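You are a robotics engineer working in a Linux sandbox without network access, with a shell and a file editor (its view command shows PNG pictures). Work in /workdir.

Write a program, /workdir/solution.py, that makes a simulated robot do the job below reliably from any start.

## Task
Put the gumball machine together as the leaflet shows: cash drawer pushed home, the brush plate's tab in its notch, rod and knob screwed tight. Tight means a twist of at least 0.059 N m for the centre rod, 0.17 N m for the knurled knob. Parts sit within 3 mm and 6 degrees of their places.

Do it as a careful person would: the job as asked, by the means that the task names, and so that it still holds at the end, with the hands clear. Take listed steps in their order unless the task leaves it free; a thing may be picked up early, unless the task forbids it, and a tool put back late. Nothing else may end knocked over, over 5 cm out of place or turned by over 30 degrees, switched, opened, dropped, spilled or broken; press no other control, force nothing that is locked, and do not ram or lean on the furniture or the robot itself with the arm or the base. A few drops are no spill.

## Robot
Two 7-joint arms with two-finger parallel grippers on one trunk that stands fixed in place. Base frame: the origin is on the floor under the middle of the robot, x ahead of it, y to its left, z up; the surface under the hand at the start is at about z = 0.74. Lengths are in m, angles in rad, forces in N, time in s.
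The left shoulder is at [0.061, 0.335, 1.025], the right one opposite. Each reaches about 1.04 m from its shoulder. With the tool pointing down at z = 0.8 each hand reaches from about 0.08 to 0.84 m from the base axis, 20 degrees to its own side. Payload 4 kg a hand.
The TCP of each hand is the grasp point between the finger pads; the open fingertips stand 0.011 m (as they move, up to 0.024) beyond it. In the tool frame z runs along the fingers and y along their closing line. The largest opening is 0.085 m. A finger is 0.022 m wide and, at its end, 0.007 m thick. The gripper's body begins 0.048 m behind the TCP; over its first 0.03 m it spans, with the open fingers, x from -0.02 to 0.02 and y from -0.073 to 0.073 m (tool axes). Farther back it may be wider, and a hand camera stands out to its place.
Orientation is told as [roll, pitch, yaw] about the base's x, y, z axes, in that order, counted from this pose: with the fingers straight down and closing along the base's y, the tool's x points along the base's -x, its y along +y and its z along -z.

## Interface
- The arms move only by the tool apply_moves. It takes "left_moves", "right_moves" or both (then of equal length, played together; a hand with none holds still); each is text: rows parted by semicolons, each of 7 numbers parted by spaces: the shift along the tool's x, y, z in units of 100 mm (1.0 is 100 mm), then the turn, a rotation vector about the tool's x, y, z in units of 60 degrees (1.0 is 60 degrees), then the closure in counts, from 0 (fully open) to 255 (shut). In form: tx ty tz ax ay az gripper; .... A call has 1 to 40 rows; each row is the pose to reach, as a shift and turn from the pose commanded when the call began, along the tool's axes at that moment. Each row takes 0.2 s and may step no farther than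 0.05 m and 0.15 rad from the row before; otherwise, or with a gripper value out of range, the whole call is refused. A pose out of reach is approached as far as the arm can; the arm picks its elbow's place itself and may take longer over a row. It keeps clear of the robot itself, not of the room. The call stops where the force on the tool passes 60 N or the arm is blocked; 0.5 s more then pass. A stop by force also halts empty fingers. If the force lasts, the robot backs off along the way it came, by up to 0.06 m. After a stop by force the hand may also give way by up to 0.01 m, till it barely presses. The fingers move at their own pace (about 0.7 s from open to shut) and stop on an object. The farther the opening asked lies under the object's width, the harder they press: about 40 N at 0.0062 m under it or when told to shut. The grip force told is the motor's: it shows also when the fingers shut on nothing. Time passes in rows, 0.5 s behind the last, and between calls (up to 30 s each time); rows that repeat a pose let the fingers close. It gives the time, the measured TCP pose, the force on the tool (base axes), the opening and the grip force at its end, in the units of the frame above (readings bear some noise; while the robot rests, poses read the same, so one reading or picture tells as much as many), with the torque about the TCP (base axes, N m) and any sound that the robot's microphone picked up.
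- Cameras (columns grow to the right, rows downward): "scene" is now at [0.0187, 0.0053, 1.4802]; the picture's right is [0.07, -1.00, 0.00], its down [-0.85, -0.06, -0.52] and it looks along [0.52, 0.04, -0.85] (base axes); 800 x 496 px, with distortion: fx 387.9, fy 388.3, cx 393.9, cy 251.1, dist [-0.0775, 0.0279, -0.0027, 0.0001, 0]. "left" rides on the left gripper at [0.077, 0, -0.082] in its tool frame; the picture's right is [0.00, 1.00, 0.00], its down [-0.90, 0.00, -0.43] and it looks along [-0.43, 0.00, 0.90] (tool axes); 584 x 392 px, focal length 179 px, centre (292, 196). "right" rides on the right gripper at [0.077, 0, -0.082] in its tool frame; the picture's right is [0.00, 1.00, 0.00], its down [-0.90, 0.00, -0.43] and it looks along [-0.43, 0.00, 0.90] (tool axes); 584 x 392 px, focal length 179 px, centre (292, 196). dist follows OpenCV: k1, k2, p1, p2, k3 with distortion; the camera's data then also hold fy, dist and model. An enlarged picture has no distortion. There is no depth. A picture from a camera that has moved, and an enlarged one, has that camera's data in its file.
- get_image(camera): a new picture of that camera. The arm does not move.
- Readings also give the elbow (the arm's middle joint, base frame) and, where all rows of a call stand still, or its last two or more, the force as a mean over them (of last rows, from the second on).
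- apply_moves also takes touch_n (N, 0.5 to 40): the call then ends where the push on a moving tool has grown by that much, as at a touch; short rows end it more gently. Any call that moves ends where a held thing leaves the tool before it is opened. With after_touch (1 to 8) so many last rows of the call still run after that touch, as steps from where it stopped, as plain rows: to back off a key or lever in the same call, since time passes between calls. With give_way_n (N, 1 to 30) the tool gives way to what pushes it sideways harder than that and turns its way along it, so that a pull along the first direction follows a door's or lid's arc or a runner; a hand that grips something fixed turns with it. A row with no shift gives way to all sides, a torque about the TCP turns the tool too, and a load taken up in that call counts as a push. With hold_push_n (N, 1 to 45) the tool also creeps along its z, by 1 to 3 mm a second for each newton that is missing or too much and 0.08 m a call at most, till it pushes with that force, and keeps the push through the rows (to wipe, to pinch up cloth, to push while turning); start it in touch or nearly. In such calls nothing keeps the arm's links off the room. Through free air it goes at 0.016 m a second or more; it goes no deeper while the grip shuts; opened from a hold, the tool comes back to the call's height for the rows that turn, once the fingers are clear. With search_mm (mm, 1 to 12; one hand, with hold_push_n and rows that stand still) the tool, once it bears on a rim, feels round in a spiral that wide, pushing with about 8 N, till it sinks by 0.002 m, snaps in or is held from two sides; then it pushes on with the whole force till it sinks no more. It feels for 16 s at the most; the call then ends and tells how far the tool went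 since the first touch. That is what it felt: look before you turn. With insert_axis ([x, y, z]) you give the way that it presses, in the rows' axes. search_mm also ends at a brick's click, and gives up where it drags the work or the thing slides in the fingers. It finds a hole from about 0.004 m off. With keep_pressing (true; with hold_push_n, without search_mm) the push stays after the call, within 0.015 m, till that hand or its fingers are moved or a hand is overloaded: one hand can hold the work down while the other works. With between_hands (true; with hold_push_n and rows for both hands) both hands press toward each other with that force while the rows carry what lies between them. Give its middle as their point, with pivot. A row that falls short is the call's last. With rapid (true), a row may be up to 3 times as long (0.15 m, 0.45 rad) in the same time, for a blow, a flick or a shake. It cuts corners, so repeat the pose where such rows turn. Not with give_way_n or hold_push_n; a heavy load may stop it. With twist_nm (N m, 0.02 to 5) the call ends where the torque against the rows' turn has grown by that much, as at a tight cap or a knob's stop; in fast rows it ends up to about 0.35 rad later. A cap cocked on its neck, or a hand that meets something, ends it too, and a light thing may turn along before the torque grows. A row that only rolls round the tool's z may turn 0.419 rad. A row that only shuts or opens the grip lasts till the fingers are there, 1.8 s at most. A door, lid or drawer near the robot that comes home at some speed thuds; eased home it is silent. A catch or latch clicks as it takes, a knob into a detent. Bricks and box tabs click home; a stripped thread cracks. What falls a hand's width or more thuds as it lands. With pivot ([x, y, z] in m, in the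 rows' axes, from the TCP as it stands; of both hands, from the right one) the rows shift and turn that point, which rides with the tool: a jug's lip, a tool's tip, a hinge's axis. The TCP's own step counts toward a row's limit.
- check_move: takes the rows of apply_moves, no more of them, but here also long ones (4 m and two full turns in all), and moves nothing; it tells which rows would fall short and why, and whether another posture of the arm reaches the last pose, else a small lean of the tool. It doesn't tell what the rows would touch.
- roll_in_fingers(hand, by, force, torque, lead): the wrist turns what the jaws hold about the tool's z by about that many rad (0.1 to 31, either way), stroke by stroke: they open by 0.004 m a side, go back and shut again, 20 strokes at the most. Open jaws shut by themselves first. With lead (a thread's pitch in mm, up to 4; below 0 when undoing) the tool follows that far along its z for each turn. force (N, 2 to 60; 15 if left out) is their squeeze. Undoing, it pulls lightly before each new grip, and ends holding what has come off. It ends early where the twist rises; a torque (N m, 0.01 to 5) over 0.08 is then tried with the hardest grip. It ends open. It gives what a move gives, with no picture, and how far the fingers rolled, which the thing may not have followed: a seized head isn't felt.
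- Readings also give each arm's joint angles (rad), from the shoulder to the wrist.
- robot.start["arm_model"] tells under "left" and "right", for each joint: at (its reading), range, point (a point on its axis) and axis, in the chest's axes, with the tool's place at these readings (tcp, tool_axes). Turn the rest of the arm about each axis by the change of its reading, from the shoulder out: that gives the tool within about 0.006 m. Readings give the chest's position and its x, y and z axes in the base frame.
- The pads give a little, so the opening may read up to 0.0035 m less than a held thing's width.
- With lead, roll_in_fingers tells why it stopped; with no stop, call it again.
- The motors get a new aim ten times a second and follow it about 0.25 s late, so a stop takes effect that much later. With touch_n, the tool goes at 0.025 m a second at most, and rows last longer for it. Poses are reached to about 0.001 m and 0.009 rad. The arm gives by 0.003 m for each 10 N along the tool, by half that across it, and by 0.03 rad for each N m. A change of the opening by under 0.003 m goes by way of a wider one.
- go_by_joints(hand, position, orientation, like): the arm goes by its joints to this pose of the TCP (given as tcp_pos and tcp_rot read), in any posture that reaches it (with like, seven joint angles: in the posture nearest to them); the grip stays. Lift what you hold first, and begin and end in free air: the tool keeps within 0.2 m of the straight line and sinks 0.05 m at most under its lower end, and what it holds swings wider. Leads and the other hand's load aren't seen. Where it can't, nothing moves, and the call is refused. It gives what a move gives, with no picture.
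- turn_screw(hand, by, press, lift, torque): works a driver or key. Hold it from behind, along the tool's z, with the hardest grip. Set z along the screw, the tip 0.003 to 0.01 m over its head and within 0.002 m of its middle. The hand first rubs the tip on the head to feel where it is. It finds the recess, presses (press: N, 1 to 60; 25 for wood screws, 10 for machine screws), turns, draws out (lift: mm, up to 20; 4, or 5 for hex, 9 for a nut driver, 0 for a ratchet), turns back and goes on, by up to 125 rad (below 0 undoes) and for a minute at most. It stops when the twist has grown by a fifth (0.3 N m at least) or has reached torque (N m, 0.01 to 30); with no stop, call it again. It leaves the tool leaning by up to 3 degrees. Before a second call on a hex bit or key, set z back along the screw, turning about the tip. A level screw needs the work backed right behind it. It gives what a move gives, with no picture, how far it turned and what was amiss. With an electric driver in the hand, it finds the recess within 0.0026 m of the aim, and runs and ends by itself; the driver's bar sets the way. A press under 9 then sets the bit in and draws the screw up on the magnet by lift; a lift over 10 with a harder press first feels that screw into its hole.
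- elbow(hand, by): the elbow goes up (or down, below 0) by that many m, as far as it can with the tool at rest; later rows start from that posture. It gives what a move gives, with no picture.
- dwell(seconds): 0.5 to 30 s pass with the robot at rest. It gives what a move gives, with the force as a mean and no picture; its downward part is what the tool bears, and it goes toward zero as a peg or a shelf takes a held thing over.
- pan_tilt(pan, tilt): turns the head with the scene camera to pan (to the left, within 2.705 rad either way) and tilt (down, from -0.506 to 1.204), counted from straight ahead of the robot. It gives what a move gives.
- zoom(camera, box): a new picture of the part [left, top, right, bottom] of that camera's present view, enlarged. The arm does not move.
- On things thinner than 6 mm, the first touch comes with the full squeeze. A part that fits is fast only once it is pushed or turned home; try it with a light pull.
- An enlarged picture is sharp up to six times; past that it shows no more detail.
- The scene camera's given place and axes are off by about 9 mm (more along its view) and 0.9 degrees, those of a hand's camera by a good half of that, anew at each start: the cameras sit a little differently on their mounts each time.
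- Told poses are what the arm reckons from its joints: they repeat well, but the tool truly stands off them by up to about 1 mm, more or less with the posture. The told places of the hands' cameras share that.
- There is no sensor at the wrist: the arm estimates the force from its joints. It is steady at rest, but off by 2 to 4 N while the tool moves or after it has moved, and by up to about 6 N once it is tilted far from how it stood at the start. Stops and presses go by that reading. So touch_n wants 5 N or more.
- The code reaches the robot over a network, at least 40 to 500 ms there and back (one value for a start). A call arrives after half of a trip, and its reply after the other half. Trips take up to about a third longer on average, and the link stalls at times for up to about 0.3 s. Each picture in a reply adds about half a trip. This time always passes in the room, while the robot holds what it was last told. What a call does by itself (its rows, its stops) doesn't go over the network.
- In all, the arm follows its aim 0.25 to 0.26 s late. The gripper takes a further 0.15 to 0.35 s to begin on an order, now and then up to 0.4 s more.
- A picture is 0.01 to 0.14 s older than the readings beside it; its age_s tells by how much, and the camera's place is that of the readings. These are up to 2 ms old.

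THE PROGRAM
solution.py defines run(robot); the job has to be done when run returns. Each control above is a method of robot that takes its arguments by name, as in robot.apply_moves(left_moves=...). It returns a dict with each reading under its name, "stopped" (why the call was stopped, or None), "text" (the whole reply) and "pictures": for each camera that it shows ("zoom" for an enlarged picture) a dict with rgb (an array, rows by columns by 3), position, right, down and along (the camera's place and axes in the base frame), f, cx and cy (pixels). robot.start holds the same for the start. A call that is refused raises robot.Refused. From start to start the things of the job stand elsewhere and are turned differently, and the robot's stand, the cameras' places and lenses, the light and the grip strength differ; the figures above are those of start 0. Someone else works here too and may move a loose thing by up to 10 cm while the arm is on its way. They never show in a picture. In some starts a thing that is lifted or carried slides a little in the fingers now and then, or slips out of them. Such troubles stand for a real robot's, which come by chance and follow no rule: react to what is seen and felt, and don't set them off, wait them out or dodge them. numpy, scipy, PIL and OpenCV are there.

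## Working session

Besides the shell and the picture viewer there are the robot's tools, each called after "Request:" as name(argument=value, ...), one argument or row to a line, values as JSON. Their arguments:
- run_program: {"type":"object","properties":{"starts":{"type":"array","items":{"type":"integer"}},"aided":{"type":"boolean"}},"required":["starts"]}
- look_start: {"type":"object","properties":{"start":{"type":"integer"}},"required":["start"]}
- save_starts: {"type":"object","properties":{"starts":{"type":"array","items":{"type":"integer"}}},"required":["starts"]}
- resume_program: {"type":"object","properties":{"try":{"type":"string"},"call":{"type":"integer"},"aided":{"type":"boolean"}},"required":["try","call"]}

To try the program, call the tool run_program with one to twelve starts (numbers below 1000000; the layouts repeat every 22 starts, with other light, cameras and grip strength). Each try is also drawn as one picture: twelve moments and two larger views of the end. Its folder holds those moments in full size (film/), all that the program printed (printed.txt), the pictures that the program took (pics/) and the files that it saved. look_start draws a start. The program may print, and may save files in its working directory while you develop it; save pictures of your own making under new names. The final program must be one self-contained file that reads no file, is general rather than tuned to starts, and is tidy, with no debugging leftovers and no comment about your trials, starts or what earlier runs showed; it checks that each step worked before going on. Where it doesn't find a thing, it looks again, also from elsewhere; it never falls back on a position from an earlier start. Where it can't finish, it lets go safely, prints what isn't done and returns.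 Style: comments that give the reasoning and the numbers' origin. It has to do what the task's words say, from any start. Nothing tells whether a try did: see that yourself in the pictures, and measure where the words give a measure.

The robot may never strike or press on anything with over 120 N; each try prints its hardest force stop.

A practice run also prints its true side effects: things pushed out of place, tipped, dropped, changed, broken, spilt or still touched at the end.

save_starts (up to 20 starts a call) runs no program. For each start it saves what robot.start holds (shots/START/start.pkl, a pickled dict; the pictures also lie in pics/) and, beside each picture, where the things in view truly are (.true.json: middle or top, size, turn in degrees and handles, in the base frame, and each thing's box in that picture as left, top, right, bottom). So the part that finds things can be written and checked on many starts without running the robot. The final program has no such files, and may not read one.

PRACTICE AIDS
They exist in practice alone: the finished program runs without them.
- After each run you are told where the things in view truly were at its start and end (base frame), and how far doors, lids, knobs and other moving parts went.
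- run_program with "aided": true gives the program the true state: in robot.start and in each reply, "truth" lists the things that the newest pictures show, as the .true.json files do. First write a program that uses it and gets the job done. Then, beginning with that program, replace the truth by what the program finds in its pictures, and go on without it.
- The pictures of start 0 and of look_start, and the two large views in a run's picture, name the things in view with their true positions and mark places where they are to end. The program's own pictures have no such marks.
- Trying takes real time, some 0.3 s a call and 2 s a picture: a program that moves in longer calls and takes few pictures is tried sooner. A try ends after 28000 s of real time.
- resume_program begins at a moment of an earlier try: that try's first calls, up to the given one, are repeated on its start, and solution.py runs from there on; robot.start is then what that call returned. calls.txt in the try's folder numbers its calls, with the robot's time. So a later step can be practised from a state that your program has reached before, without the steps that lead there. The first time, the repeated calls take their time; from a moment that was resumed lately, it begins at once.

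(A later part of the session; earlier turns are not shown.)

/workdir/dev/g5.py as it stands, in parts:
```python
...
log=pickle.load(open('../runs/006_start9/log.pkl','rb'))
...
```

```bash
cd /workdir/dev; cat > lib1.py <<'E'
import numpy as np, pickle, cv2
from scipy.spatial.transform import Rotation as Rot
np.set_printoptions(precision=4,suppress=True,linewidth=170)
def wrap(a): return (a+np.pi)%(2*np.pi)-np.pi
def unit(a): return np.array([np.cos(a),np.sin(a)])
def axes(pose):
    c,s=np.cos(pose[3]),np.sin(pose[3])
    return np.array([[c,s,0],[s,-c,0],[0,0,-1.]])@Rot.from_rotvec([pose[5],pose[4],0]).as_matrix()
def tip(w): return 0.011+np.sqrt(0.05715**2-(0.0371-(0.0852-w)/2)**2)-0.0434
def counts(w): return int(np.clip(round((0.0853-w)/0.000335),0,255))
class Arm:
    def __init__(s,robot,side):
        s.robot,s.side=robot,side; s.sign=1 if side=='left' else -1
        s.shoulder=np.array([0.060,0.3353*s.sign,1.0246])
        r=robot.start; p=np.array(r[side+'_tcp_pos'])
        s.pose=np.r_[p,s.azimuth(p)-s.sign*r[side+'_joint angles'][6],0,0]
        s.read(r); s.pose=s.real.copy(); s.closure=counts(s.opening) if r[side+'_grip_force']<3 else 255
    def azimuth(s,p): return np.arctan2(p[1]-s.shoulder[1],p[0]-s.shoulder[0])
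    def read(s,r):
        s.reply=r; k=s.side+'_'
        R=Rot.from_euler('xyz',r[k+'tcp_rot']).as_matrix()@np.diag([-1.,1,-1])
        h=np.arctan2(R[1,0]+R[0,1],R[0,0]-R[1,1]); h=s.pose[3]+wrap(h-s.pose[3])
        w=Rot.from_matrix(axes([0,0,0,h,0,0]).T@R).as_rotvec()
        s.real=np.r_[r[k+'tcp_pos'],h,w[1],w[0]]
        s.force=np.array(r[k+'ft_force']); s.torque=np.array(r[k+'torque']); s.opening=r[k+'opening']; s.gf=r[k+'grip_force']; s.q=np.array(r[k+'joint angles'])
    def move(s,*targets,step=0.04,turn=0.13,width=None,rest=0,**kw):
        if width is not None: s.closure=counts(width)
        poses=[]; last=s.pose
        for t in targets:
            t=np.r_[t,last[len(t):]]
            n=max(1,int(np.ceil(max(np.linalg.norm((t-last)[:3])/step,np.linalg.norm((t-last)[3:])/turn))))
            poses+=[last+(t-last)*k/n for k in range(1,n+1)]; last=t
        poses+=[last]*(rest+(not targets))
        while poses:
            n=next((i for i,p in enumerate(poses[:40]) if abs(p[3]-s.pose[3])>2.8),40)
            part,poses=poses[:n],poses[n:]; R=axes(s.pose)
            rows=';'.join(' '.join('%.5f'%v for v in np.r_[(p-s.pose)[:3]@R*10,Rot.from_matrix(R.T@axes(p)).as_rotvec()*3/np.pi])+' %d'%s.closure for p in part)
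            r=s.robot.apply_moves(**{s.side+'_moves':rows},**kw); s.pose=part[-1]; s.read(r)
            if r['stopped'] or np.linalg.norm((s.real-s.pose)[:3])>0.006 or 'hold_push_n' in kw:
                print('  STOP',r['stopped'],(s.real-s.pose)*1000); s.pose=s.real.copy(); return r['stopped'] or 'short'
    def by(s,dx=0,dy=0,dz=0,**kw): return s.move(s.pose[:3]+[dx,dy,dz],**kw)
    def near(s,p,h,period=np.pi):
        a=s.azimuth(p); return a+(h-a+period/2)%period-period/2
    def show(s,tag=''): print(tag,'t=%.0f'%s.reply['clock'],s.real,'F',s.force.round(1),'T',s.torque.round(2),'w %.1f gf %.0f'%(s.opening*1000,s.gf))
    def zoom_on(s,P,r):
        R=axes(s.real); d=(np.array(P)-s.real[:3])@R-[0.077,0,-0.082]
        x,y,z=d[1],d@[-.9026,0,-.4305],d@[-.4305,0,.9026]
        u,v=292+179.3*x/z,196+179.3*y/z; h=max(179.3*r/z*np.linalg.norm(d)/z,33); w=h*584/392
        return s.robot.zoom(camera=s.side,box=[int(max(0,u-w)),int(max(0,v-h)),int(min(584,u+w)),int(min(392,v+h))])
    def travel(s,p,h,tilt=0,z=1.0,**kw):
        s.move([*s.pose[:2],max(z,s.pose[2])],[p[0],p[1],max(z,p[2]),h,tilt,0],p,**kw)
def truth(r): return {t['name'].split()[-1]:t for t in r['truth']}
def extra(r):
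    import re
    keep=[l for l in r['text'].split('\n') if not re.match(r'(left|right|clock|chest|head)',l)]
    return ' | '.join(keep)[:600]
E
cat > e6.py <<'E'
def run(robot):
    L=Arm(robot,'left'); R=Arm(robot,'right')
    L.move([0.5,0.3,1.1],[0.55,0.36,1.12,-1.5,0,0],[0.62,0.36,1.14,0,0.6,0])
    R.move([0.5,-0.3,1.1],[0.55,-0.36,1.12,1.5,0,0],[0.62,-0.36,1.14,0,0.6,0])
    robot.pan_tilt(pan=0.1,tilt=0.85)
    T=truth(robot.get_image(camera='scene'))
    b=T['body']; by=np.radians(b['yaw']); B=np.array(b['centre'][:2])+0.006*unit(by+np.pi/2)
    d=T['drawer']; dy=np.radians(d['yaw']); H=np.array(d['centre'][:2])+0.044*unit(dy)
    tilt=-0.2
    R.travel([*H,0.83],R.near(H,dy,2*np.pi),tilt,width=0.035); R.show('over')
    R.zoom_on([*d['centre']],0.07)
    off=-np.sin(tilt)*0.012
    z=0.74+0.004+0.0244*np.cos(tilt)+0.011*abs(np.sin(tilt))
    R.move([*(H+off*unit(dy)),z],step=0.02); R.show('down')
    R.move(width=0); R.show('shut')
    R.by(dz=0.06,step=0.02); R.show('lift')
    r=R.zoom_on(R.real[:3]-[*(0.04*unit(dy)),0.01],0.07); print(truth(r).get('drawer'))
    home=0.0496+0.044-0.0275+off
    P=B+(home+0.095)*unit(by)
    R.travel([*P,z+0.0115],R.near(P,by,2*np.pi),tilt,z=0.93,step=0.03); R.show('before')
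    r=R.zoom_on([*(B+0.06*unit(by)),0.76],0.06); print(truth(r))
    for dist in (0.07,0.04,0.01,-0.006):
        st=R.move([*(B+(home+dist)*unit(by)),z+0.0115],step=0.005,touch_n=8); R.show('in %g'%dist); print(extra(R.reply))
        r=R.zoom_on([*(B+0.06*unit(by)),0.76],0.06); print(truth(r).get('drawer'))
        if st: break
    R.move(width=0.03); R.move([*(R.pose[:2]+0.02*unit(by)),0.86]); R.show('out')
    r=R.zoom_on([*(B+0.06*unit(by)),0.76],0.06); print(truth(r))
E
cat lib1.py e6.py > ../solution.py
```

```text
(no output)
```

Request:
run_program(
  starts=[9],
  aided=true,
)

```text
start 9: the program ran to its end; ended at 46 s after 20 calls; force stops 0; side effects: none; picture: runs/008_start9/film.png
truly, at the start (base frame, m): gumball machine body middle [0.518, 0.087, 0.797], turned -110.0 degrees; cash drawer middle [0.565, -0.241, 0.752], turned 133.0 degrees; dispensing wheel middle [0.531, 0.247, 0.753], turned 89.0 degrees; brush plate middle [0.464, 0.35, 0.747], turned 92.0 degrees; machine globe middle [0.692, 0.161, 0.796], turned 96.0 degrees; top ring middle [0.711, -0.026, 0.746], turned 88.0 degrees; machine lid middle [0.704, -0.266, 0.753], turned 155.0 degrees; centre rod middle [0.59, -0.058, 0.819], turned -120.0 degrees; knurled knob middle [0.753, -0.134, 0.749], turned -145.0 degrees; peg block middle [0.59, -0.058, 0.753], turned -120.0 degrees
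truly, at the end (base frame, m): gumball machine body middle [0.518, 0.087, 0.797], turned -110.0 degrees; cash drawer middle [0.486, -0.019, 0.752], turned -110.0 degrees; dispensing wheel middle [0.531, 0.247, 0.753], turned 89.0 degrees; brush plate middle [0.464, 0.35, 0.747], turned 92.0 degrees; machine globe middle [0.692, 0.161, 0.796], turned 96.0 degrees; top ring middle [0.711, -0.026, 0.746], turned 88.0 degrees; machine lid middle [0.704, -0.266, 0.753], turned 155.0 degrees; centre rod middle [0.59, -0.058, 0.819], turned -120.0 degrees; knurled knob middle [0.753, -0.134, 0.749], turned -145.0 degrees; peg block middle [0.59, -0.058, 0.753], turned -120.0 degrees; toffee carton middle [0.88, 0.425, 0.89], turned -93.0 degrees; toffee carton middle [0.88, 0.425, 0.79], turned -89.0 degrees
15, 0.1, 0.1], 'yaw': -89.0, 'tilt': 0, 'foot_top_z': [0.74, 0.84]}}
  STOP stopped in row 4 (right hand): the force on the tool changed by as much as was asked; the commanded pose now lies on the row's line, as far along as the tool got [ -6.6738 -17.4155   0.001   -3.5379   7.9999  -1.9754]
in 0.07 t=42 [ 0.4696 -0.0626  0.7816 -1.9234 -0.192  -0.002 ] F [ 0.2 -0.2 -0.2] T [0.02 0.05 0.04] w 14.1 gf 39
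stopped in row 4 (right hand): the force on the tool changed by as much as was asked; the commanded pose now lies on the row's line, as far along as the tool got
{'name': 'cash drawer', 'centre': [0.487, -0.019, 0.763], 'size': [0.104, 0.056, 0.025], 'yaw': -110.0, 'tilt': 0, 'foot_top_z': [0.75, 0.776]}
out t=45 [ 0.4625 -0.0822  0.86   -1.9218 -0.204   0.002 ] F [ 0.8  0.  -1. ] T [ 0.1  -0.01 -0.06] w 29.6 gf 0
{'body': {'name': 'gumball machine body', 'centre': [0.518, 0.087, 0.797], 'size': [0.116, 0.128, 0.114], 'yaw': -110.0, 'tilt': 0, 'foot_top_z': [0.74, 0.854]}, 'drawer': {'name': 'cash drawer', 'centre': [0.486, -0.019, 0.752], 'size': [0.104, 0.056, 0.025], 'yaw': -110.0, 'tilt': 0, 'foot_top_z': [0.74, 0.765]}, 'wheel': {'name': 'dispensing wheel', 'centre': [0.531, 0.247, 0.753], 'size': [0.073, 0.073, 0.026], 'yaw': 89.0, 'tilt': 0, 'foot_top_z': [0.74, 0.765]}, 'plate': {'name': 'brush plate', 'centre': [0.464, 0.35, 0.747], 'size': [0.073, 0.078, 0.014], 'yaw': 92.0, 'tilt': 0, 'foot_top_z': [0.74, 0.754]}, 'globe': {'name': 'machine globe', 'centre': [0.692, 0.161, 0.796], 'size': [0.115, 0.112, 0.113], 'yaw': 96.0, 'tilt': 0, 'foot_top_z': [0.74, 0.853]}, 'ring': {'name': 'top ring', 'centre': [0.711, -0.026, 0.746], 'size': [0.06, 0.06, 0.013], 'yaw': 88.0, 'tilt': 0, 'foot_top_z': [0.74, 0.753]}, 'lid': {'name': 'machine lid', 'centre': [0.704, -0.266, 0.753], 'size': [0.068, 0.068, 0.026], 'yaw': 155.0, 'tilt': 0, 'foot_top_z': [0.74, 0.766]}, 'rod': {'name': 'centre rod', 'centre': [0.59, -0.058, 0.819], 'size': [0.012, 0.014, 0.135], 'yaw': -120.0, 'tilt': 0, 'foot_top_z': [0.752, 0.887]}, 'knob': {'name': 'knurled knob', 'centre': [0.753, -0.134, 0.749], 'size': [0.025, 0.025, 0.018], 'yaw': -145.0, 'tilt': 0, 'foot_top_z': [0.74, 0.758]}, 'block':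 {'name': 'peg block', 'centre': [0.59, -0.058, 0.753], 'size': [0.07, 0.06, 0.026], 'yaw': -120.0, 'tilt': 0, 'foot_top_z': [0.74, 0.766]}, 'carton': {'name': 'toffee carton', 'centre': [0.88, 0.425, 0.79], 'size': [0.15, 0.1, 0.1], 'yaw': -89.0, 'tilt': 0, 'foot_top_z': [0.74, 0.84]}}
```

```bash
cd /workdir/runs/008_start9; cut -c1-250 printed.txt | head -20; ls pics; cat > /workdir/dev/mos.py <<'E'
import sys,cv2,numpy as np,glob
# mos.py out cols files...
cols=int(sys.argv[1]); fs=sys.argv[2:]
ims=[]
for f in fs:
    im=cv2.resize(cv2.imread(f),(584,392),interpolation=cv2.INTER_AREA); cv2.putText(im,f.split('/')[-1],(5,15),0,.5,(0,255,255)); ims.append(im)
while len(ims)%cols: ims.append(ims[0]*0)
cv2.imwrite('/workdir/pics/m1.png',np.vstack([np.hstack(ims[i:i+cols]) for i in range(0,len(ims),cols)]))
E
python3 /workdir/dev/mos.py 3 pics/*zoom*.png
```

```text
over t=24 [ 0.5348 -0.2083  0.8301  2.3216 -0.201   0.    ] F [1.  1.8 0.6] T [-0.28  0.13 -0.1 ] w 35.2 gf 0
down t=26 [ 0.5335 -0.207   0.7706  2.3216 -0.201   0.    ] F [-0.8 -0.3 -0.9] T [-0.15 -0.03 -0.11] w 35.2 gf 0
shut t=28 [ 0.5334 -0.207   0.7704  2.3216 -0.201   0.    ] F [-0.3  0.2 -1.6] T [-0.17  0.08 -0.11] w 14.1 gf 39
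lift t=29 [ 0.5333 -0.2072  0.8301  2.3216 -0.199   0.    ] F [ 1.3  0.4 -1. ] T [-0.01  0.21 -0.2 ] w 14.1 gf 39
{'name': 'cash drawer', 'centre': [0.566, -0.241, 0.812], 'size': [0.104, 0.056, 0.025], 'yaw': 133.0, 'tilt': 0, 'foot_top_z': [0.8, 0.825]}
before t=40 [ 0.4686 -0.0687  0.7814 -1.9166 -0.199  -0.    ] F [-0.5  0.7  0. ] T [-0.11 -0.04  0.05] w 14.1 gf 39
{'body': {'name': 'gumball machine body', 'centre': [0.518, 0.087, 0.797], 'size': [0.116, 0.128, 0.114], 'yaw': -110.0, 'tilt': 0, 'foot_top_z': [0.74, 0.854]}, 'drawer': {'name': 'cash drawer', 'centre': [0.485, -0.024, 0.764], 'size': [0.104, 0.05
  STOP stopped in row 4 (right hand): the force on the tool changed by as much as was asked; the commanded pose now lies on the row's line, as far along as the tool got [ -6.6738 -17.4155   0.001   -3.5379   7.9999  -1.9754]
in 0.07 t=42 [ 0.4696 -0.0626  0.7816 -1.9234 -0.192  -0.002 ] F [ 0.2 -0.2 -0.2] T [0.02 0.05 0.04] w 14.1 gf 39
stopped in row 4 (right hand): the force on the tool changed by as much as was asked; the commanded pose now lies on the row's line, as far along as the tool got
{'name': 'cash drawer', 'centre': [0.487, -0.019, 0.763], 'size': [0.104, 0.056, 0.025], 'yaw': -110.0, 'tilt': 0, 'foot_top_z': [0.75, 0.776]}
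out t=45 [ 0.4625 -0.0822  0.86   -1.9218 -0.204   0.002 ] F [ 0.8  0.  -1. ] T [ 0.1  -0.01 -0.06] w 29.6 gf 0
{'body': {'name': 'gumball machine body', 'centre': [0.518, 0.087, 0.797], 'size': [0.116, 0.128, 0.114], 'yaw': -110.0, 'tilt': 0, 'foot_top_z': [0.74, 0.854]}, 'drawer': {'name': 'cash drawer', 'centre': [0.486, -0.019, 0.752], 'size': [0.104, 0.05
000_left.json
000_left.png
000_right.json
000_right.png
000_scene.json
000_scene.png
008_scene.json
008_scene.png
011_zoom.json
011_zoom.png
015_zoom.json
015_zoom.png
020_zoom.json
020_zoom.png
023_zoom.json
023_zoom.png
026_zoom.json
026_zoom.png
```

View /workdir/pics/m1.png

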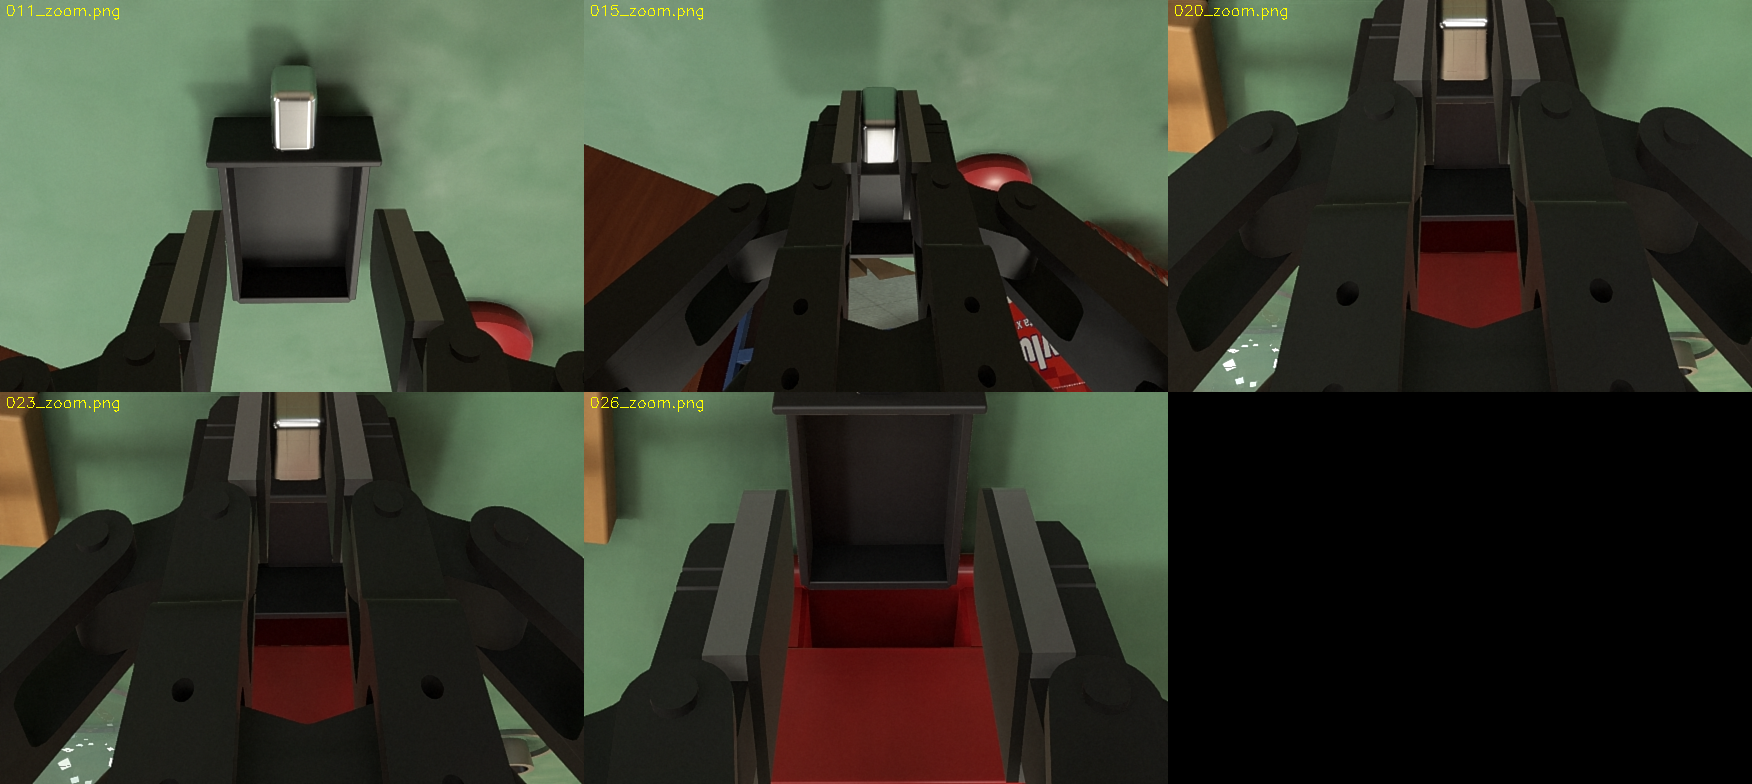

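```bash
cd /workdir/dev; cat g5.py; python3 -c "
import pickle
L=pickle.load(open('../runs/006_start9/log.pkl','rb'))
for l in L: print(l[0],l[1],l[2],l[4]['f'],l[4]['along'])
"
```

```text
from g2 import *
log=pickle.load(open('../runs/006_start9/log.pkl','rb'))
B=[l[4] for l in log if l[0]=='body']; S=[l[4] for l in log if l[0]=='slot']
ex,ey=ax(np.radians(-110)); c=np.array([.518,.087,0])+.006*ey
x={k:0 for k in DK}; x.update(x=c[0],y=c[1],dz0=0,yaw=np.radians(-110))
def box(x,h,z,n=12):
    ex,ey=ax(x['yaw']); o=np.array([x['x'],x['y'],z]); c=[o+a*h*ex+b*h*ey for a,b in((-1,-1),(1,-1),(1,1),(-1,1))]
    return [line(c[i],c[(i+1)%4],n) for i in range(4)]
def m(x,p): return (D(x),*cat([circle((x['x'],x['y']),r,z+x['dz0'],n) for r,z,n in((.048,.8407,72),(.0427,.839,72))]))
x=fit(B,m,x,['x','y','dx','dy','dz'],(40,20,10))
def m(x,p): return (D(x),*cat([circle((x['x'],x['y']),r,z+x['dz0'],n) for r,z,n in((.048,.8407,72),(.0427,.839,72),(.0373,.8337,72),(.007,.8422,24))]+box(x,.0496,.817+x['dz0'])+box(x,.0575,.749+x['dz0'])))
x=fit(B,m,x,['x','y','yaw','dz0']+DK,(8,5,3,2))
ex,ey=ax(x['yaw']); o=np.array([x['x'],x['y'],0]); d=D(x)
a=rect(S[1],d,o+.05*ex,ey,[0,0,1],(-.06,.06),(.725,.805),.00012)
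b=rect(S[1],d,o+[0,0,.75],ey,-ex,(-.06,.06),(-.07,.01),.00012)
e=rect(B[2],d,o+[0,0,.8337],ex,ey,(-.06,.06),(-.075,.005),.00012)
f=rect(B[2],d,o-.053*ey,ex,[0,0,1],(-.06,.06),(.745,.825),.00012)
H=lambda l:np.hstack([i[:666,:1000] for i in l])
cv2.imwrite('../pics/m1.png',np.vstack([H([a,b]),H([e,f])]))
out=[]
for l in log:
    if l[0]=='hand':
        p,R=l[2],l[3]
        v=R[:,0] if abs(R[1,0])>.7 else R[:,1]
        out.append(rect(l[4],np.zeros(6),p,v*np.sign(-v[1]),[0,0,1],(-.12,.12),(-.04,.26),.0005,.02))
cv2.imwrite('../pics/m2.png',np.hstack(out))
slot left [ 0.4903 -0.0092  0.8214] 799.3 [ 0.2323  0.6391 -0.7332]
slot left [4.930e-01 1.000e-04 8.051e-01] 717.2 [ 0.2843  0.7893 -0.5442]
body left [0.5242 0.0851 0.8998] 467.5 [-0.1858  0.3885 -0.9025]
body left [0.5234 0.0849 0.8996] 467.5 [-0.4078  0.1336 -0.9032]
body left [0.5238 0.0847 0.8992] 465.5 [-0.3332 -0.2713 -0.9029]
body left [0.5243 0.0854 0.9297] 562.3 [-0.1115 -0.0904 -0.9897]
hand scene [ 4.9980e-01 -3.0000e-04  1.1501e+00] 946.6 [ 8.260e-01  4.000e-04 -5.637e-01]
hand scene [ 5.0010e-01 -4.0000e-04  1.1501e+00] 946.6 [ 8.260e-01  4.000e-04 -5.637e-01]
hand scene [ 5.0010e-01 -4.0000e-04  1.1502e+00] 946.6 [ 8.260e-01  4.000e-04 -5.637e-01]
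hand scene [ 5.0000e-01 -1.0000e-04  1.1501e+00] 946.6 [ 8.260e-01  4.000e-04 -5.637e-01]
```

```bash
cd /workdir/dev; cat ../runs/008_start9/calls.txt | tr '\n' ';'; cat > e7.py <<'E'
def run(robot):
    R=Arm(robot,'right')
    by=np.radians(-110); B=np.array([0.518,0.087])+0.006*unit(by+np.pi/2)
    u=unit(by)
    def dr(tag):
        t=truth(robot.zoom(camera='right',box=[200,100,384,300]))
        d=t.get('drawer'); c=np.array(d['centre'][:2])-B
        print(tag,'along %.1f side %.1f'%(c@u*1000,c@unit(by+np.pi/2)*1000),d['foot_top_z'],d['yaw'],d['tilt'],'body',t['body']['centre'],t['body']['yaw']); R.show(); print(extra(R.reply)[:200])
    dr('start')
    R.by(dz=0.005); R.by(*(-0.0105*u),step=0.003); dr('over plinth')
    z0=R.pose[2]
    for k in range(1,8):
        R.by(dz=-0.001); dr('down %d'%k)
E
cat lib1.py e7.py > ../solution.py
```

```text
1 6.2 s apply_moves;2 7.8 s apply_moves;3 14.2 s apply_moves;4 15.6 s apply_moves;5 17.1 s pan_tilt;6 17.4 s get_image;7 23.9 s apply_moves;8 24.3 s zoom;9 25.9 s apply_moves;10 27.5 s apply_moves;11 28.9 s apply_moves;12 29.2 s zoom;13 35.2 s apply_moves;14 39.6 s apply_moves;15 39.9 s zoom;16 41.7 s apply_moves;17 42.0 s zoom;18 43.6 s apply_moves;19 45.0 s apply_moves;20 45.4 s zoom;
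```

Request:
resume_program(
  try="008_start9",
  call=14,
  aided=true,
)

```text
start 9: the program ran to its end; ended at 54 s after 18 calls; force stops 0; side effects: gm drawer is still touched; picture: runs/009_start9/film.png
truly, at the start (base frame, m): gumball machine body middle [0.518, 0.087, 0.797], turned -110.0 degrees; cash drawer middle [0.565, -0.241, 0.752], turned 133.0 degrees; dispensing wheel middle [0.531, 0.247, 0.753], turned 89.0 degrees; brush plate middle [0.464, 0.35, 0.747], turned 92.0 degrees; machine globe middle [0.692, 0.161, 0.796], turned 96.0 degrees; top ring middle [0.711, -0.026, 0.746], turned 88.0 degrees; machine lid middle [0.704, -0.266, 0.753], turned 155.0 degrees; centre rod middle [0.59, -0.058, 0.819], turned -120.0 degrees; knurled knob middle [0.753, -0.134, 0.749], turned -145.0 degrees; peg block middle [0.59, -0.058, 0.753], turned -120.0 degrees
truly, at the end (base frame, m): gumball machine body middle [0.518, 0.087, 0.797], turned -110.0 degrees; cash drawer middle [0.489, -0.013, 0.764], turned -110.0 degrees; dispensing wheel middle [0.531, 0.247, 0.753], turned 89.0 degrees; brush plate middle [0.464, 0.35, 0.747], turned 92.0 degrees; machine globe middle [0.692, 0.161, 0.796], turned 96.0 degrees; top ring middle [0.711, -0.026, 0.746], turned 88.0 degrees; machine lid middle [0.704, -0.266, 0.753], turned 155.0 degrees; centre rod middle [0.59, -0.058, 0.819], turned -120.0 degrees; knurled knob middle [0.753, -0.134, 0.749], turned -145.0 degrees; peg block middle [0.59, -0.058, 0.753], turned -120.0 degrees; toffee carton middle [0.88, 0.425, 0.89], turned -93.0 degrees; toffee carton middle [0.88, 0.425, 0.79], turned -89.0 degrees
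start along 115.6 side 1.0 [0.751, 0.776] -110.0 0 body [0.518, 0.087, 0.797] -110.0
 t=40 [ 0.4686 -0.0687  0.7816 -1.9156 -0.199  -0.    ] F [-0.5  0.7  0. ] T [-0.11 -0.04  0.05] w 14.1 gf 39

over plinth along 105.2 side 0.4 [0.756, 0.781] -110.0 0 body [0.518, 0.087, 0.797] -110.0
 t=43 [ 0.4719 -0.0586  0.7866 -1.9156 -0.199  -0.    ] F [ 0.7 -0.3 -0.3] T [-0.03  0.08  0.  ] w 14.1 gf 39

down 1 along 105.2 side 0.4 [0.755, 0.78] -110.0 0 body [0.518, 0.087, 0.797] -110.0
 t=44 [ 0.4715 -0.0585  0.7852 -1.9156 -0.199  -0.    ] F [0.6 1.2 0.1] T [-0.27  0.07  0.  ] w 14.1 gf 39

down 2 along 105.2 side 0.4 [0.754, 0.779] -110.0 0 body [0.518, 0.087, 0.797] -110.0
 t=46 [ 0.4715 -0.0587  0.7843 -1.9156 -0.199  -0.    ] F [ 0.4  0.5 -0.6] T [-0.14 -0.03  0.01] w 14.1 gf 39

down 3 along 105.2 side 0.4 [0.753, 0.778] -110.0 0 body [0.518, 0.087, 0.797] -110.0
 t=47 [ 0.4714 -0.0586  0.7831 -1.9156 -0.199  -0.    ] F [ 1.2  1.1 -0.5] T [-0.14  0.14  0.05] w 14.1 gf 38

down 4 along 105.2 side 0.4 [0.752, 0.777] -110.0 0 body [0.518, 0.087, 0.797] -110.0
 t=49 [ 0.4716 -0.0585  0.7825 -1.9156 -0.201  -0.    ] F [ 2.   0.9 -0.6] T [-0.06  0.24  0.05] w 14.1 gf 39

down 5 along 105.2 side 0.4 [0.751, 0.777] -110.0 0 body [0.518, 0.087, 0.797] -110.0
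 t=50 [ 0.4719 -0.0583  0.7822 -1.9164 -0.204  -0.002 ] F [ 0.9 -0.3  0.6] T [0.35 0.02 0.07] w 14.1 gf 39

down 6 along 105.2 side 0.4 [0.751, 0.777] -110.0 0 body [0.518, 0.087, 0.797] -110.0
 t=52 [ 0.4718 -0.0584  0.782  -1.9164 -0.206  -0.002 ] F [ 0.7 -0.6  2.8] T [0.33 0.06 0.  ] w 14.1 gf 38

down 7 along 103.9 side 1.0 [0.751, 0.777] -110.0 1 body [0.518, 0.087, 0.797] -110.0
 t=54 [ 0.4718 -0.0582  0.7813 -1.9164 -0.209  -0.002 ] F [-0.4  0.2  3.7] T [ 0.33 -0.1   0.  ] w 14.1 gf 39
```

```bash
cd /workdir/dev; cat > e7.py <<'E'
def run(robot):
    R=Arm(robot,'right')
    by=np.radians(-110); B=np.array([0.518,0.087])+0.006*unit(by+np.pi/2)
    u=unit(by)
    def dr(tag):
        t=truth(robot.zoom(camera='right',box=[200,100,384,300]))
        d=t.get('drawer'); c=np.array(d['centre'][:2])-B
        print(tag,'along %.1f side %.1f'%(c@u*1000,c@unit(by+np.pi/2)*1000),d['foot_top_z'],d['yaw'],d['tilt'],'body',t['body']['centre'],t['body']['yaw']); R.show(); print(extra(R.reply)[:200])
    R.by(dz=0.005); R.by(*(-0.0105*u),step=0.003)
    R.by(dz=-0.004); dr('landed')
    for d in (0.01,0.03,0.03,0.02):
        st=R.by(*(-d*u),step=0.004,touch_n=8); dr('in')
        if st: break
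    R.move(width=0.03); R.move([*(R.pose[:2]+0.02*unit(by)),0.86]); dr('out')
    R.zoom_on([*(B+0.06*unit(by)),0.76],0.06)
E
cat lib1.py e7.py > ../solution.py
```

```text
(no output)
```

Request:
resume_program(
  try="008_start9",
  call=14,
  aided=true,
)

```text
start 9: the program ran to its end; ended at 58 s after 16 calls; force stops 0; side effects: none; picture: runs/010_start9/film.png
truly, at the start (base frame, m): gumball machine body middle [0.518, 0.087, 0.797], turned -110.0 degrees; cash drawer middle [0.565, -0.241, 0.752], turned 133.0 degrees; dispensing wheel middle [0.531, 0.247, 0.753], turned 89.0 degrees; brush plate middle [0.464, 0.35, 0.747], turned 92.0 degrees; machine globe middle [0.692, 0.161, 0.796], turned 96.0 degrees; top ring middle [0.711, -0.026, 0.746], turned 88.0 degrees; machine lid middle [0.704, -0.266, 0.753], turned 155.0 degrees; centre rod middle [0.59, -0.058, 0.819], turned -120.0 degrees; knurled knob middle [0.753, -0.134, 0.749], turned -145.0 degrees; peg block middle [0.59, -0.058, 0.753], turned -120.0 degrees
truly, at the end (base frame, m): gumball machine body middle [0.518, 0.087, 0.797], turned -110.0 degrees; cash drawer middle [0.516, 0.062, 0.764], turned -110.0 degrees; dispensing wheel middle [0.531, 0.247, 0.753], turned 89.0 degrees; brush plate middle [0.464, 0.35, 0.747], turned 92.0 degrees; machine globe middle [0.692, 0.161, 0.796], turned 96.0 degrees; top ring middle [0.711, -0.026, 0.746], turned 88.0 degrees; machine lid middle [0.704, -0.266, 0.753], turned 155.0 degrees; centre rod middle [0.59, -0.058, 0.819], turned -120.0 degrees; knurled knob middle [0.753, -0.134, 0.749], turned -145.0 degrees; peg block middle [0.59, -0.058, 0.753], turned -120.0 degrees; toffee carton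 middle [0.88, 0.425, 0.89], turned -93.0 degrees; toffee carton middle [0.88, 0.425, 0.79], turned -89.0 degrees
landed along 105.2 side 0.4 [0.752, 0.777] -110.0 0 body [0.518, 0.087, 0.797] -110.0
 t=43 [ 0.472  -0.0589  0.7828 -1.9156 -0.199  -0.    ] F [ 0.1  0.6 -0.4] T [-0.04  0.   -0.01] w 14.1 gf 39

in along 95.7 side 0.1 [0.752, 0.777] -110.0 0 body [0.518, 0.087, 0.797] -110.0
 t=45 [ 0.4745 -0.0491  0.7825 -1.9184 -0.199  -0.002 ] F [-1.5 -1.9  0.2] T [ 0.35 -0.03  0.13] w 14.1 gf 39

in along 66.0 side -0.1 [0.752, 0.777] -110.0 0 body [0.518, 0.087, 0.797] -110.0
 t=48 [ 0.4847 -0.0214  0.7824 -1.9183 -0.199  -0.003 ] F [-1.8 -1.1 -0.2] T [0.25 0.22 0.21] w 14.1 gf 39

in along 34.9 side 0.3 [0.752, 0.777] -110.0 0 body [0.518, 0.087, 0.797] -110.0
 t=51 [ 0.4952  0.0073  0.7825 -1.9193 -0.197  -0.003 ] F [-3.6 -1.7  0.5] T [ 0.23 -0.09  0.04] w 14.1 gf 39

  STOP stopped in row 5 (right hand): the force on the tool changed by as much as was asked; the commanded pose now lies on the row's line, as far along as the tool got [-3.773  -7.9391  0.     -9.5059  1.9992 -4.9352]
in along 24.2 side 0.7 [0.752, 0.777] -110.0 0 body [0.518, 0.087, 0.797] -110.0
 t=53 [ 0.4992  0.0178  0.7826 -1.9251 -0.197  -0.0049] F [-3.3 -1.3  0.8] T [ 0.15 -0.07  0.02] w 14.1 gf 38
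stopped in row 5 (right hand): the force on the tool changed by as much as was asked; the commanded pose now lies on the row's line, as far along as the tool got
out along 24.2 side 0.7 [0.752, 0.777] -110.0 0 body [0.518, 0.087, 0.797] -110.0
 t=56 [ 0.4926 -0.0009  0.8597 -1.9239 -0.202   0.003 ] F [ 0.6 -0.3 -1.1] T [0.15 0.01 0.04] w 29.6 gf 0
```

```bash
cd /workdir/dev; cat > e8.py <<'E'
by=np.radians(-110); B=np.array([0.518,0.087])+0.006*unit(by+np.pi/2)
def tell(a,tag,name,r=0.06):
    t=truth(a.zoom_on(a.real[:3]-[0,0,.02],r)); d=t.get(name)
    if d: print(tag,name,'rel',((np.array(d['centre'][:2])-B)*1000).round(1),d['foot_top_z'],d['yaw'],d['tilt'],'body',t.get('body',{}).get('centre'),t.get('body',{}).get('yaw'))
    a.show('  '); print('  ',extra(a.reply)[:400])
def pick(a,c,base,h,w,heading,z=0.95):
    a.travel([*c,base+h+tip(w)+0.04],heading,z=z,width=min(w+0.02,0.085))
    a.by(dz=-0.04,step=0.02); a.move(width=0); a.show('shut')
    return h+tip(w)
def run(robot):
    L=Arm(robot,'left'); R=Arm(robot,'right')
    R.move([*R.pose[:2],1.0],[0.55,-0.36,1.12,0,0,0],[0.62,-0.36,1.14,0,0.6,0])
    T=truth(robot.get_image(camera='scene'))
    c=T['wheel']['centre'][:2]
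    g=pick(L,c,0.74,0.0135,0.024,L.azimuth(c))
    L.travel([*B,0.74+0.118+g],L.azimuth(B),z=0.92); tell(L,'over','wheel')
    L.by(dz=-0.047,step=0.004,touch_n=6); tell(L,'down','wheel')
    L.move(width=0.04); L.by(dz=0.06); tell(L,'off','wheel')
    p=T['plate']; py=np.radians(p['yaw']); c=np.array(p['centre'][:2])+0.0027*unit(py+np.pi/2)
    h=L.near(c,py-np.pi/2); g=pick(L,c,0.74,0.005,0.033,h)
    L.travel([*B,0.74+0.118+g],L.near(B,h-py+by,2*np.pi),z=0.92); tell(L,'over','plate')
    L.by(dz=-0.04,step=0.004,touch_n=6); tell(L,'down','plate')
    L.move(width=0.045); L.by(dz=0.06); tell(L,'off','plate')
    L.move([*L.pose[:2],1.0],[0.55,0.36,1.12,0,0,0],[0.62,0.36,1.14,0,0.6,0])
    p=T['rod']; c=p['centre'][:2]; h=R.near(c,np.radians(p['yaw'])+np.pi/2,np.pi/3)
    R.travel([*c,0.93],h,z=1.0,width=0.04); tell(R,'above','rod')
    R.move([*c,0.752+0.076+0.0244],step=0.02); R.move(width=0); tell(R,'grip','rod')
    R.by(dz=0.03,step=0.005); tell(R,'up','rod')
    R.travel([*B,0.74+0.120+0.1004],R.azimuth(B),z=0.98); tell(R,'over','rod')
    R.by(dz=-0.02,step=0.002,touch_n=6); tell(R,'down','rod')
E
cat lib1.py e8.py > ../solution.py; tail -2 ../runs/010_start9/calls.txt
```

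```text
29 56.9 s zoom
30 57.3 s zoom
```

Request:
resume_program(
  try="010_start9",
  call=30,
  aided=true,
)

```text
start 9: the program ran to its end; ended at 128 s after 36 calls; force stops 0; side effects: gm rod is still touched; picture: runs/011_start9/film.png
truly, at the start (base frame, m): gumball machine body middle [0.518, 0.087, 0.797], turned -110.0 degrees; cash drawer middle [0.565, -0.241, 0.752], turned 133.0 degrees; dispensing wheel middle [0.531, 0.247, 0.753], turned 89.0 degrees; brush plate middle [0.464, 0.35, 0.747], turned 92.0 degrees; machine globe middle [0.692, 0.161, 0.796], turned 96.0 degrees; top ring middle [0.711, -0.026, 0.746], turned 88.0 degrees; machine lid middle [0.704, -0.266, 0.753], turned 155.0 degrees; centre rod middle [0.59, -0.058, 0.819], turned -120.0 degrees; knurled knob middle [0.753, -0.134, 0.749], turned -145.0 degrees; peg block middle [0.59, -0.058, 0.753], turned -120.0 degrees
truly, at the end (base frame, m): gumball machine body middle [0.518, 0.087, 0.797], turned -110.0 degrees; cash drawer middle [0.516, 0.062, 0.764], turned -110.0 degrees; dispensing wheel middle [0.523, 0.085, 0.831], turned 71.0 degrees; brush plate middle [0.52, 0.085, 0.839], turned -108.0 degrees; machine globe middle [0.692, 0.161, 0.796], turned 96.0 degrees; top ring middle [0.711, -0.026, 0.746], turned 88.0 degrees; machine lid middle [0.704, -0.266, 0.753], turned 155.0 degrees; centre rod middle [0.523, 0.085, 0.918], turned -108.0 degrees; knurled knob middle [0.753, -0.134, 0.749], turned -145.0 degrees; peg block middle [0.59, -0.057, 0.753], turned -120.0 degrees; toffee carton middle [0.88, 0.425, 0.89], turned -93.0 degrees; leaflet middle [0.948, 0.101, 0.873], turned -89.0 degrees; toffee carton middle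 [0.88, 0.425, 0.79], turned -89.0 degrees
0.1  -0.05  0.01] w 40.3 gf 0
   
shut t=88 [0.461  0.3496 0.7689 0.0336 0.001  0.001 ] F [-0.5 -0.5  2.6] T [0.15 0.12 0.07] w 32.8 gf 39
over plate rel [-4.6  0.1] [0.857, 0.872] -109.0 0 body [0.518, 0.087, 0.797] -110.0
   t=96 [ 0.5238  0.0838  0.8863 -3.4886 -0.002   0.003 ] F [-1.1 -1.  -0.7] T [ 0.2  -0.11  0.07] w 32.8 gf 39
   
  STOP stopped in row 9 (left hand): the force on the tool changed by as much as was asked; the commanded pose now lies on the row's line, as far along as the tool got [ 0.6618 -0.2479 15.1186  2.0629 -2.      3.    ]
down plate rel [-3.6  0.1] [0.831, 0.85] -109.0 4 body [0.518, 0.087, 0.797] -110.0
   t=99 [ 0.5243  0.0847  0.8618 -3.4886 -0.002   0.003 ] F [ 0.7  0.  -0.8] T [-0.02 -0.19 -0.03] w 32.8 gf 40
   stopped in row 9 (left hand): the force on the tool changed by as much as was asked; the commanded pose now lies on the row's line, as far along as the tool got
off plate rel [-3.6  0.1] [0.829, 0.849] -108.0 4 body [0.518, 0.087, 0.797] -110.0
   t=102 [ 0.5237  0.0848  0.9228 -3.4886 -0.003   0.003 ] F [ 0.2  0.1 -0.9] T [ 0.06 -0.04  0.11] w 44.8 gf 0
   
above rod rel [  66.4 -142.9] [0.752, 0.887] -120.0 0 body [0.518, 0.087, 0.797] -110.0
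   t=115 [ 0.5888 -0.0578  0.9301  0.5286 -0.007   0.002 ] F [ 0.2  0.4 -0.1] T [-0.06 -0.1  -0.02] w 39.7 gf 0
   
grip rod rel [  66.4 -141.9] [0.752, 0.887] -120.0 0 body [0.518, 0.087, 0.797] -110.0
   t=119 [ 0.5881 -0.0583  0.8528  0.5286 -0.007   0.002 ] F [ 1.1  0.1 -1. ] T [-0.12  0.08  0.03] w 11.5 gf 38
   
up rod rel [  66.4 -141.9] [0.782, 0.916] -120.0 0 body [0.518, 0.087, 0.797] -110.0
   t=122 [ 0.5882 -0.058   0.8824  0.5286 -0.007   0.003 ] F [ 0.2  0.3 -0.9] T [ 0.02 -0.11 -0.01] w 11.5 gf 39
   
over rod rel [-0.6  1.1] [0.86, 0.995] -108.0 0 body [0.518, 0.087, 0.797] -110.0
   t=125 [ 0.522   0.0846  0.9612  0.7416 -0.003   0.002 ] F [0.3 1.5 0. ] T [-0.19  0.04 -0.06] w 11.5 gf 39
   
  STOP stopped in row 8 (right hand): the force on the tool changed by as much as was asked; the commanded pose now lies on the row's line, as far along as the tool got [-1.5382 -1.4479 10.9     5.2455 -5.     -0.    ]
down rod rel [-0.6  0.1] [0.85, 0.985] -108.0 0 body [0.518, 0.087, 0.797] -110.0
   t=128 [ 0.5221  0.0835  0.9513  0.7416 -0.005  -0.    ] F [0.9 1.4 2.3] T [-0.28  0.12 -0.12] w 11.5 gf 39
   stopped in row 8 (right hand): the force on the tool changed by as much as was asked; the commanded pose now lies on the row's line, as far along as the tool got
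```

```bash
cd /workdir/runs/011_start9; cut -c1-200 printed.txt | head -14; ls pics | grep png; tail -3 calls.txt; python3 /workdir/dev/mos.py 3 $(ls pics/*zoom*.png | tail -11 | head -6) $(ls pics/*zoom*.png | tail -3)
```

```text
shut t=71 [ 0.5316  0.2471  0.7776 -0.1836  0.002   0.004 ] F [-1.1  0.7  0.9] T [-0.14 -0.17 -0.1 ] w 23.7 gf 38
over wheel rel [-0.6 -0.9] [0.858, 0.884] 71.0 0 body [0.518, 0.087, 0.797] -110.0
   t=74 [ 0.5236  0.0846  0.8963 -0.4956 -0.     -0.002 ] F [-0.6 -1.7  0.2] T [ 0.16 -0.08 -0.03] w 23.7 gf 39
   
  STOP stopped in row 12 (left hand): the force on the tool changed by as much as was asked; the commanded pose now lies on the row's line, as far along as the tool got [ 0.3618  0.2521  7.0208 -0.480
down wheel rel [-0.6 -0.9] [0.818, 0.844] 71.0 0 body [0.518, 0.087, 0.797] -110.0
   t=78 [ 0.524   0.0852  0.8559 -0.4956  0.      0.    ] F [-1.2  0.8 -0.4] T [ 0.07 -0.09  0.11] w 23.7 gf 39
   stopped in row 12 (left hand): the force on the tool changed by as much as was asked; the commanded pose now lies on the row's line, as far along as the tool got
off wheel rel [-0.6 -0.9] [0.818, 0.843] 71.0 0 body [0.518, 0.087, 0.797] -110.0
   t=81 [ 0.5242  0.0851  0.9163 -0.4956  0.002  -0.    ] F [-0.3 -0.6 -0.5] T [ 0.1  -0.05  0.01] w 40.3 gf 0
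   
shut t=88 [0.461  0.3496 0.7689 0.0336 0.001  0.001 ] F [-0.5 -0.5  2.6] T [0.15 0.12 0.07] w 32.8 gf 39
over plate rel [-4.6  0.1] [0.857, 0.872] -109.0 0 body [0.518, 0.087, 0.797] -110.0
   t=96 [ 0.5238  0.0838  0.8863 -3.4886 -0.002   0.003 ] F [-1.1 -1.  -0.7] T [ 0.2  -0.11  0.07] w 32.8 gf 39
041_zoom.png
044_scene.png
051_zoom.png
053_zoom.png
057_zoom.png
065_zoom.png
068_zoom.png
071_zoom.png
077_zoom.png
080_zoom.png
083_zoom.png
085_zoom.png
087_zoom.png
64 124.9 s zoom
65 127.5 s apply_moves
66 127.8 s zoom
```

View /workdir/pics/m1.png

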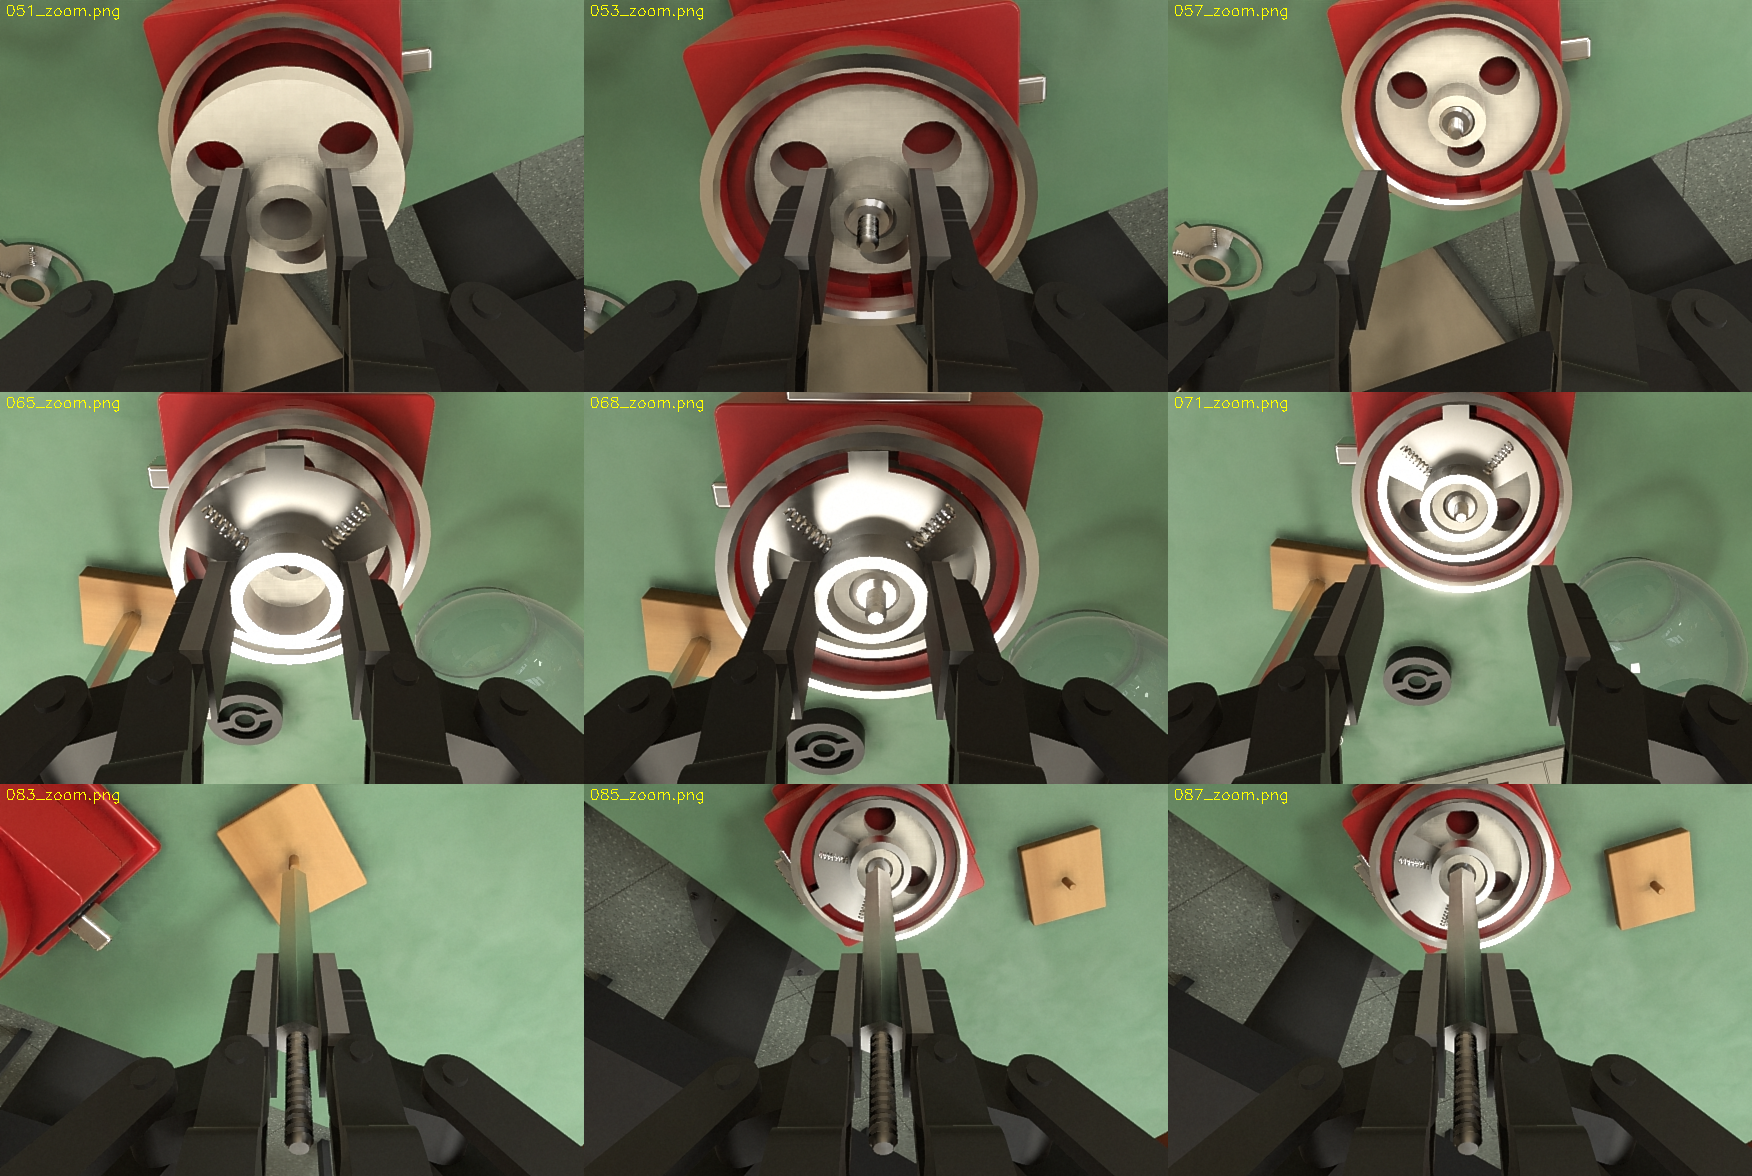

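```bash
cd /workdir/dev; python3 - <<'E'
s=open('e8.py').read()
open('lib2.py','w').write(s[:s.index('def run')])
E
cat > e9.py <<'E'
def run(robot):
    R=Arm(robot,'right')
    for k in range(8):
        r=robot.roll_in_fingers(hand='right',by=12,force=15,torque=0.1,lead=1.0); R.read(r); R.pose=R.real.copy()
        if k==0: print(r.keys())
        tell(R,'roll','rod')
        if r['stopped']: break
E
cat lib1.py lib2.py e9.py > ../solution.py
```

```text
(no output)
```

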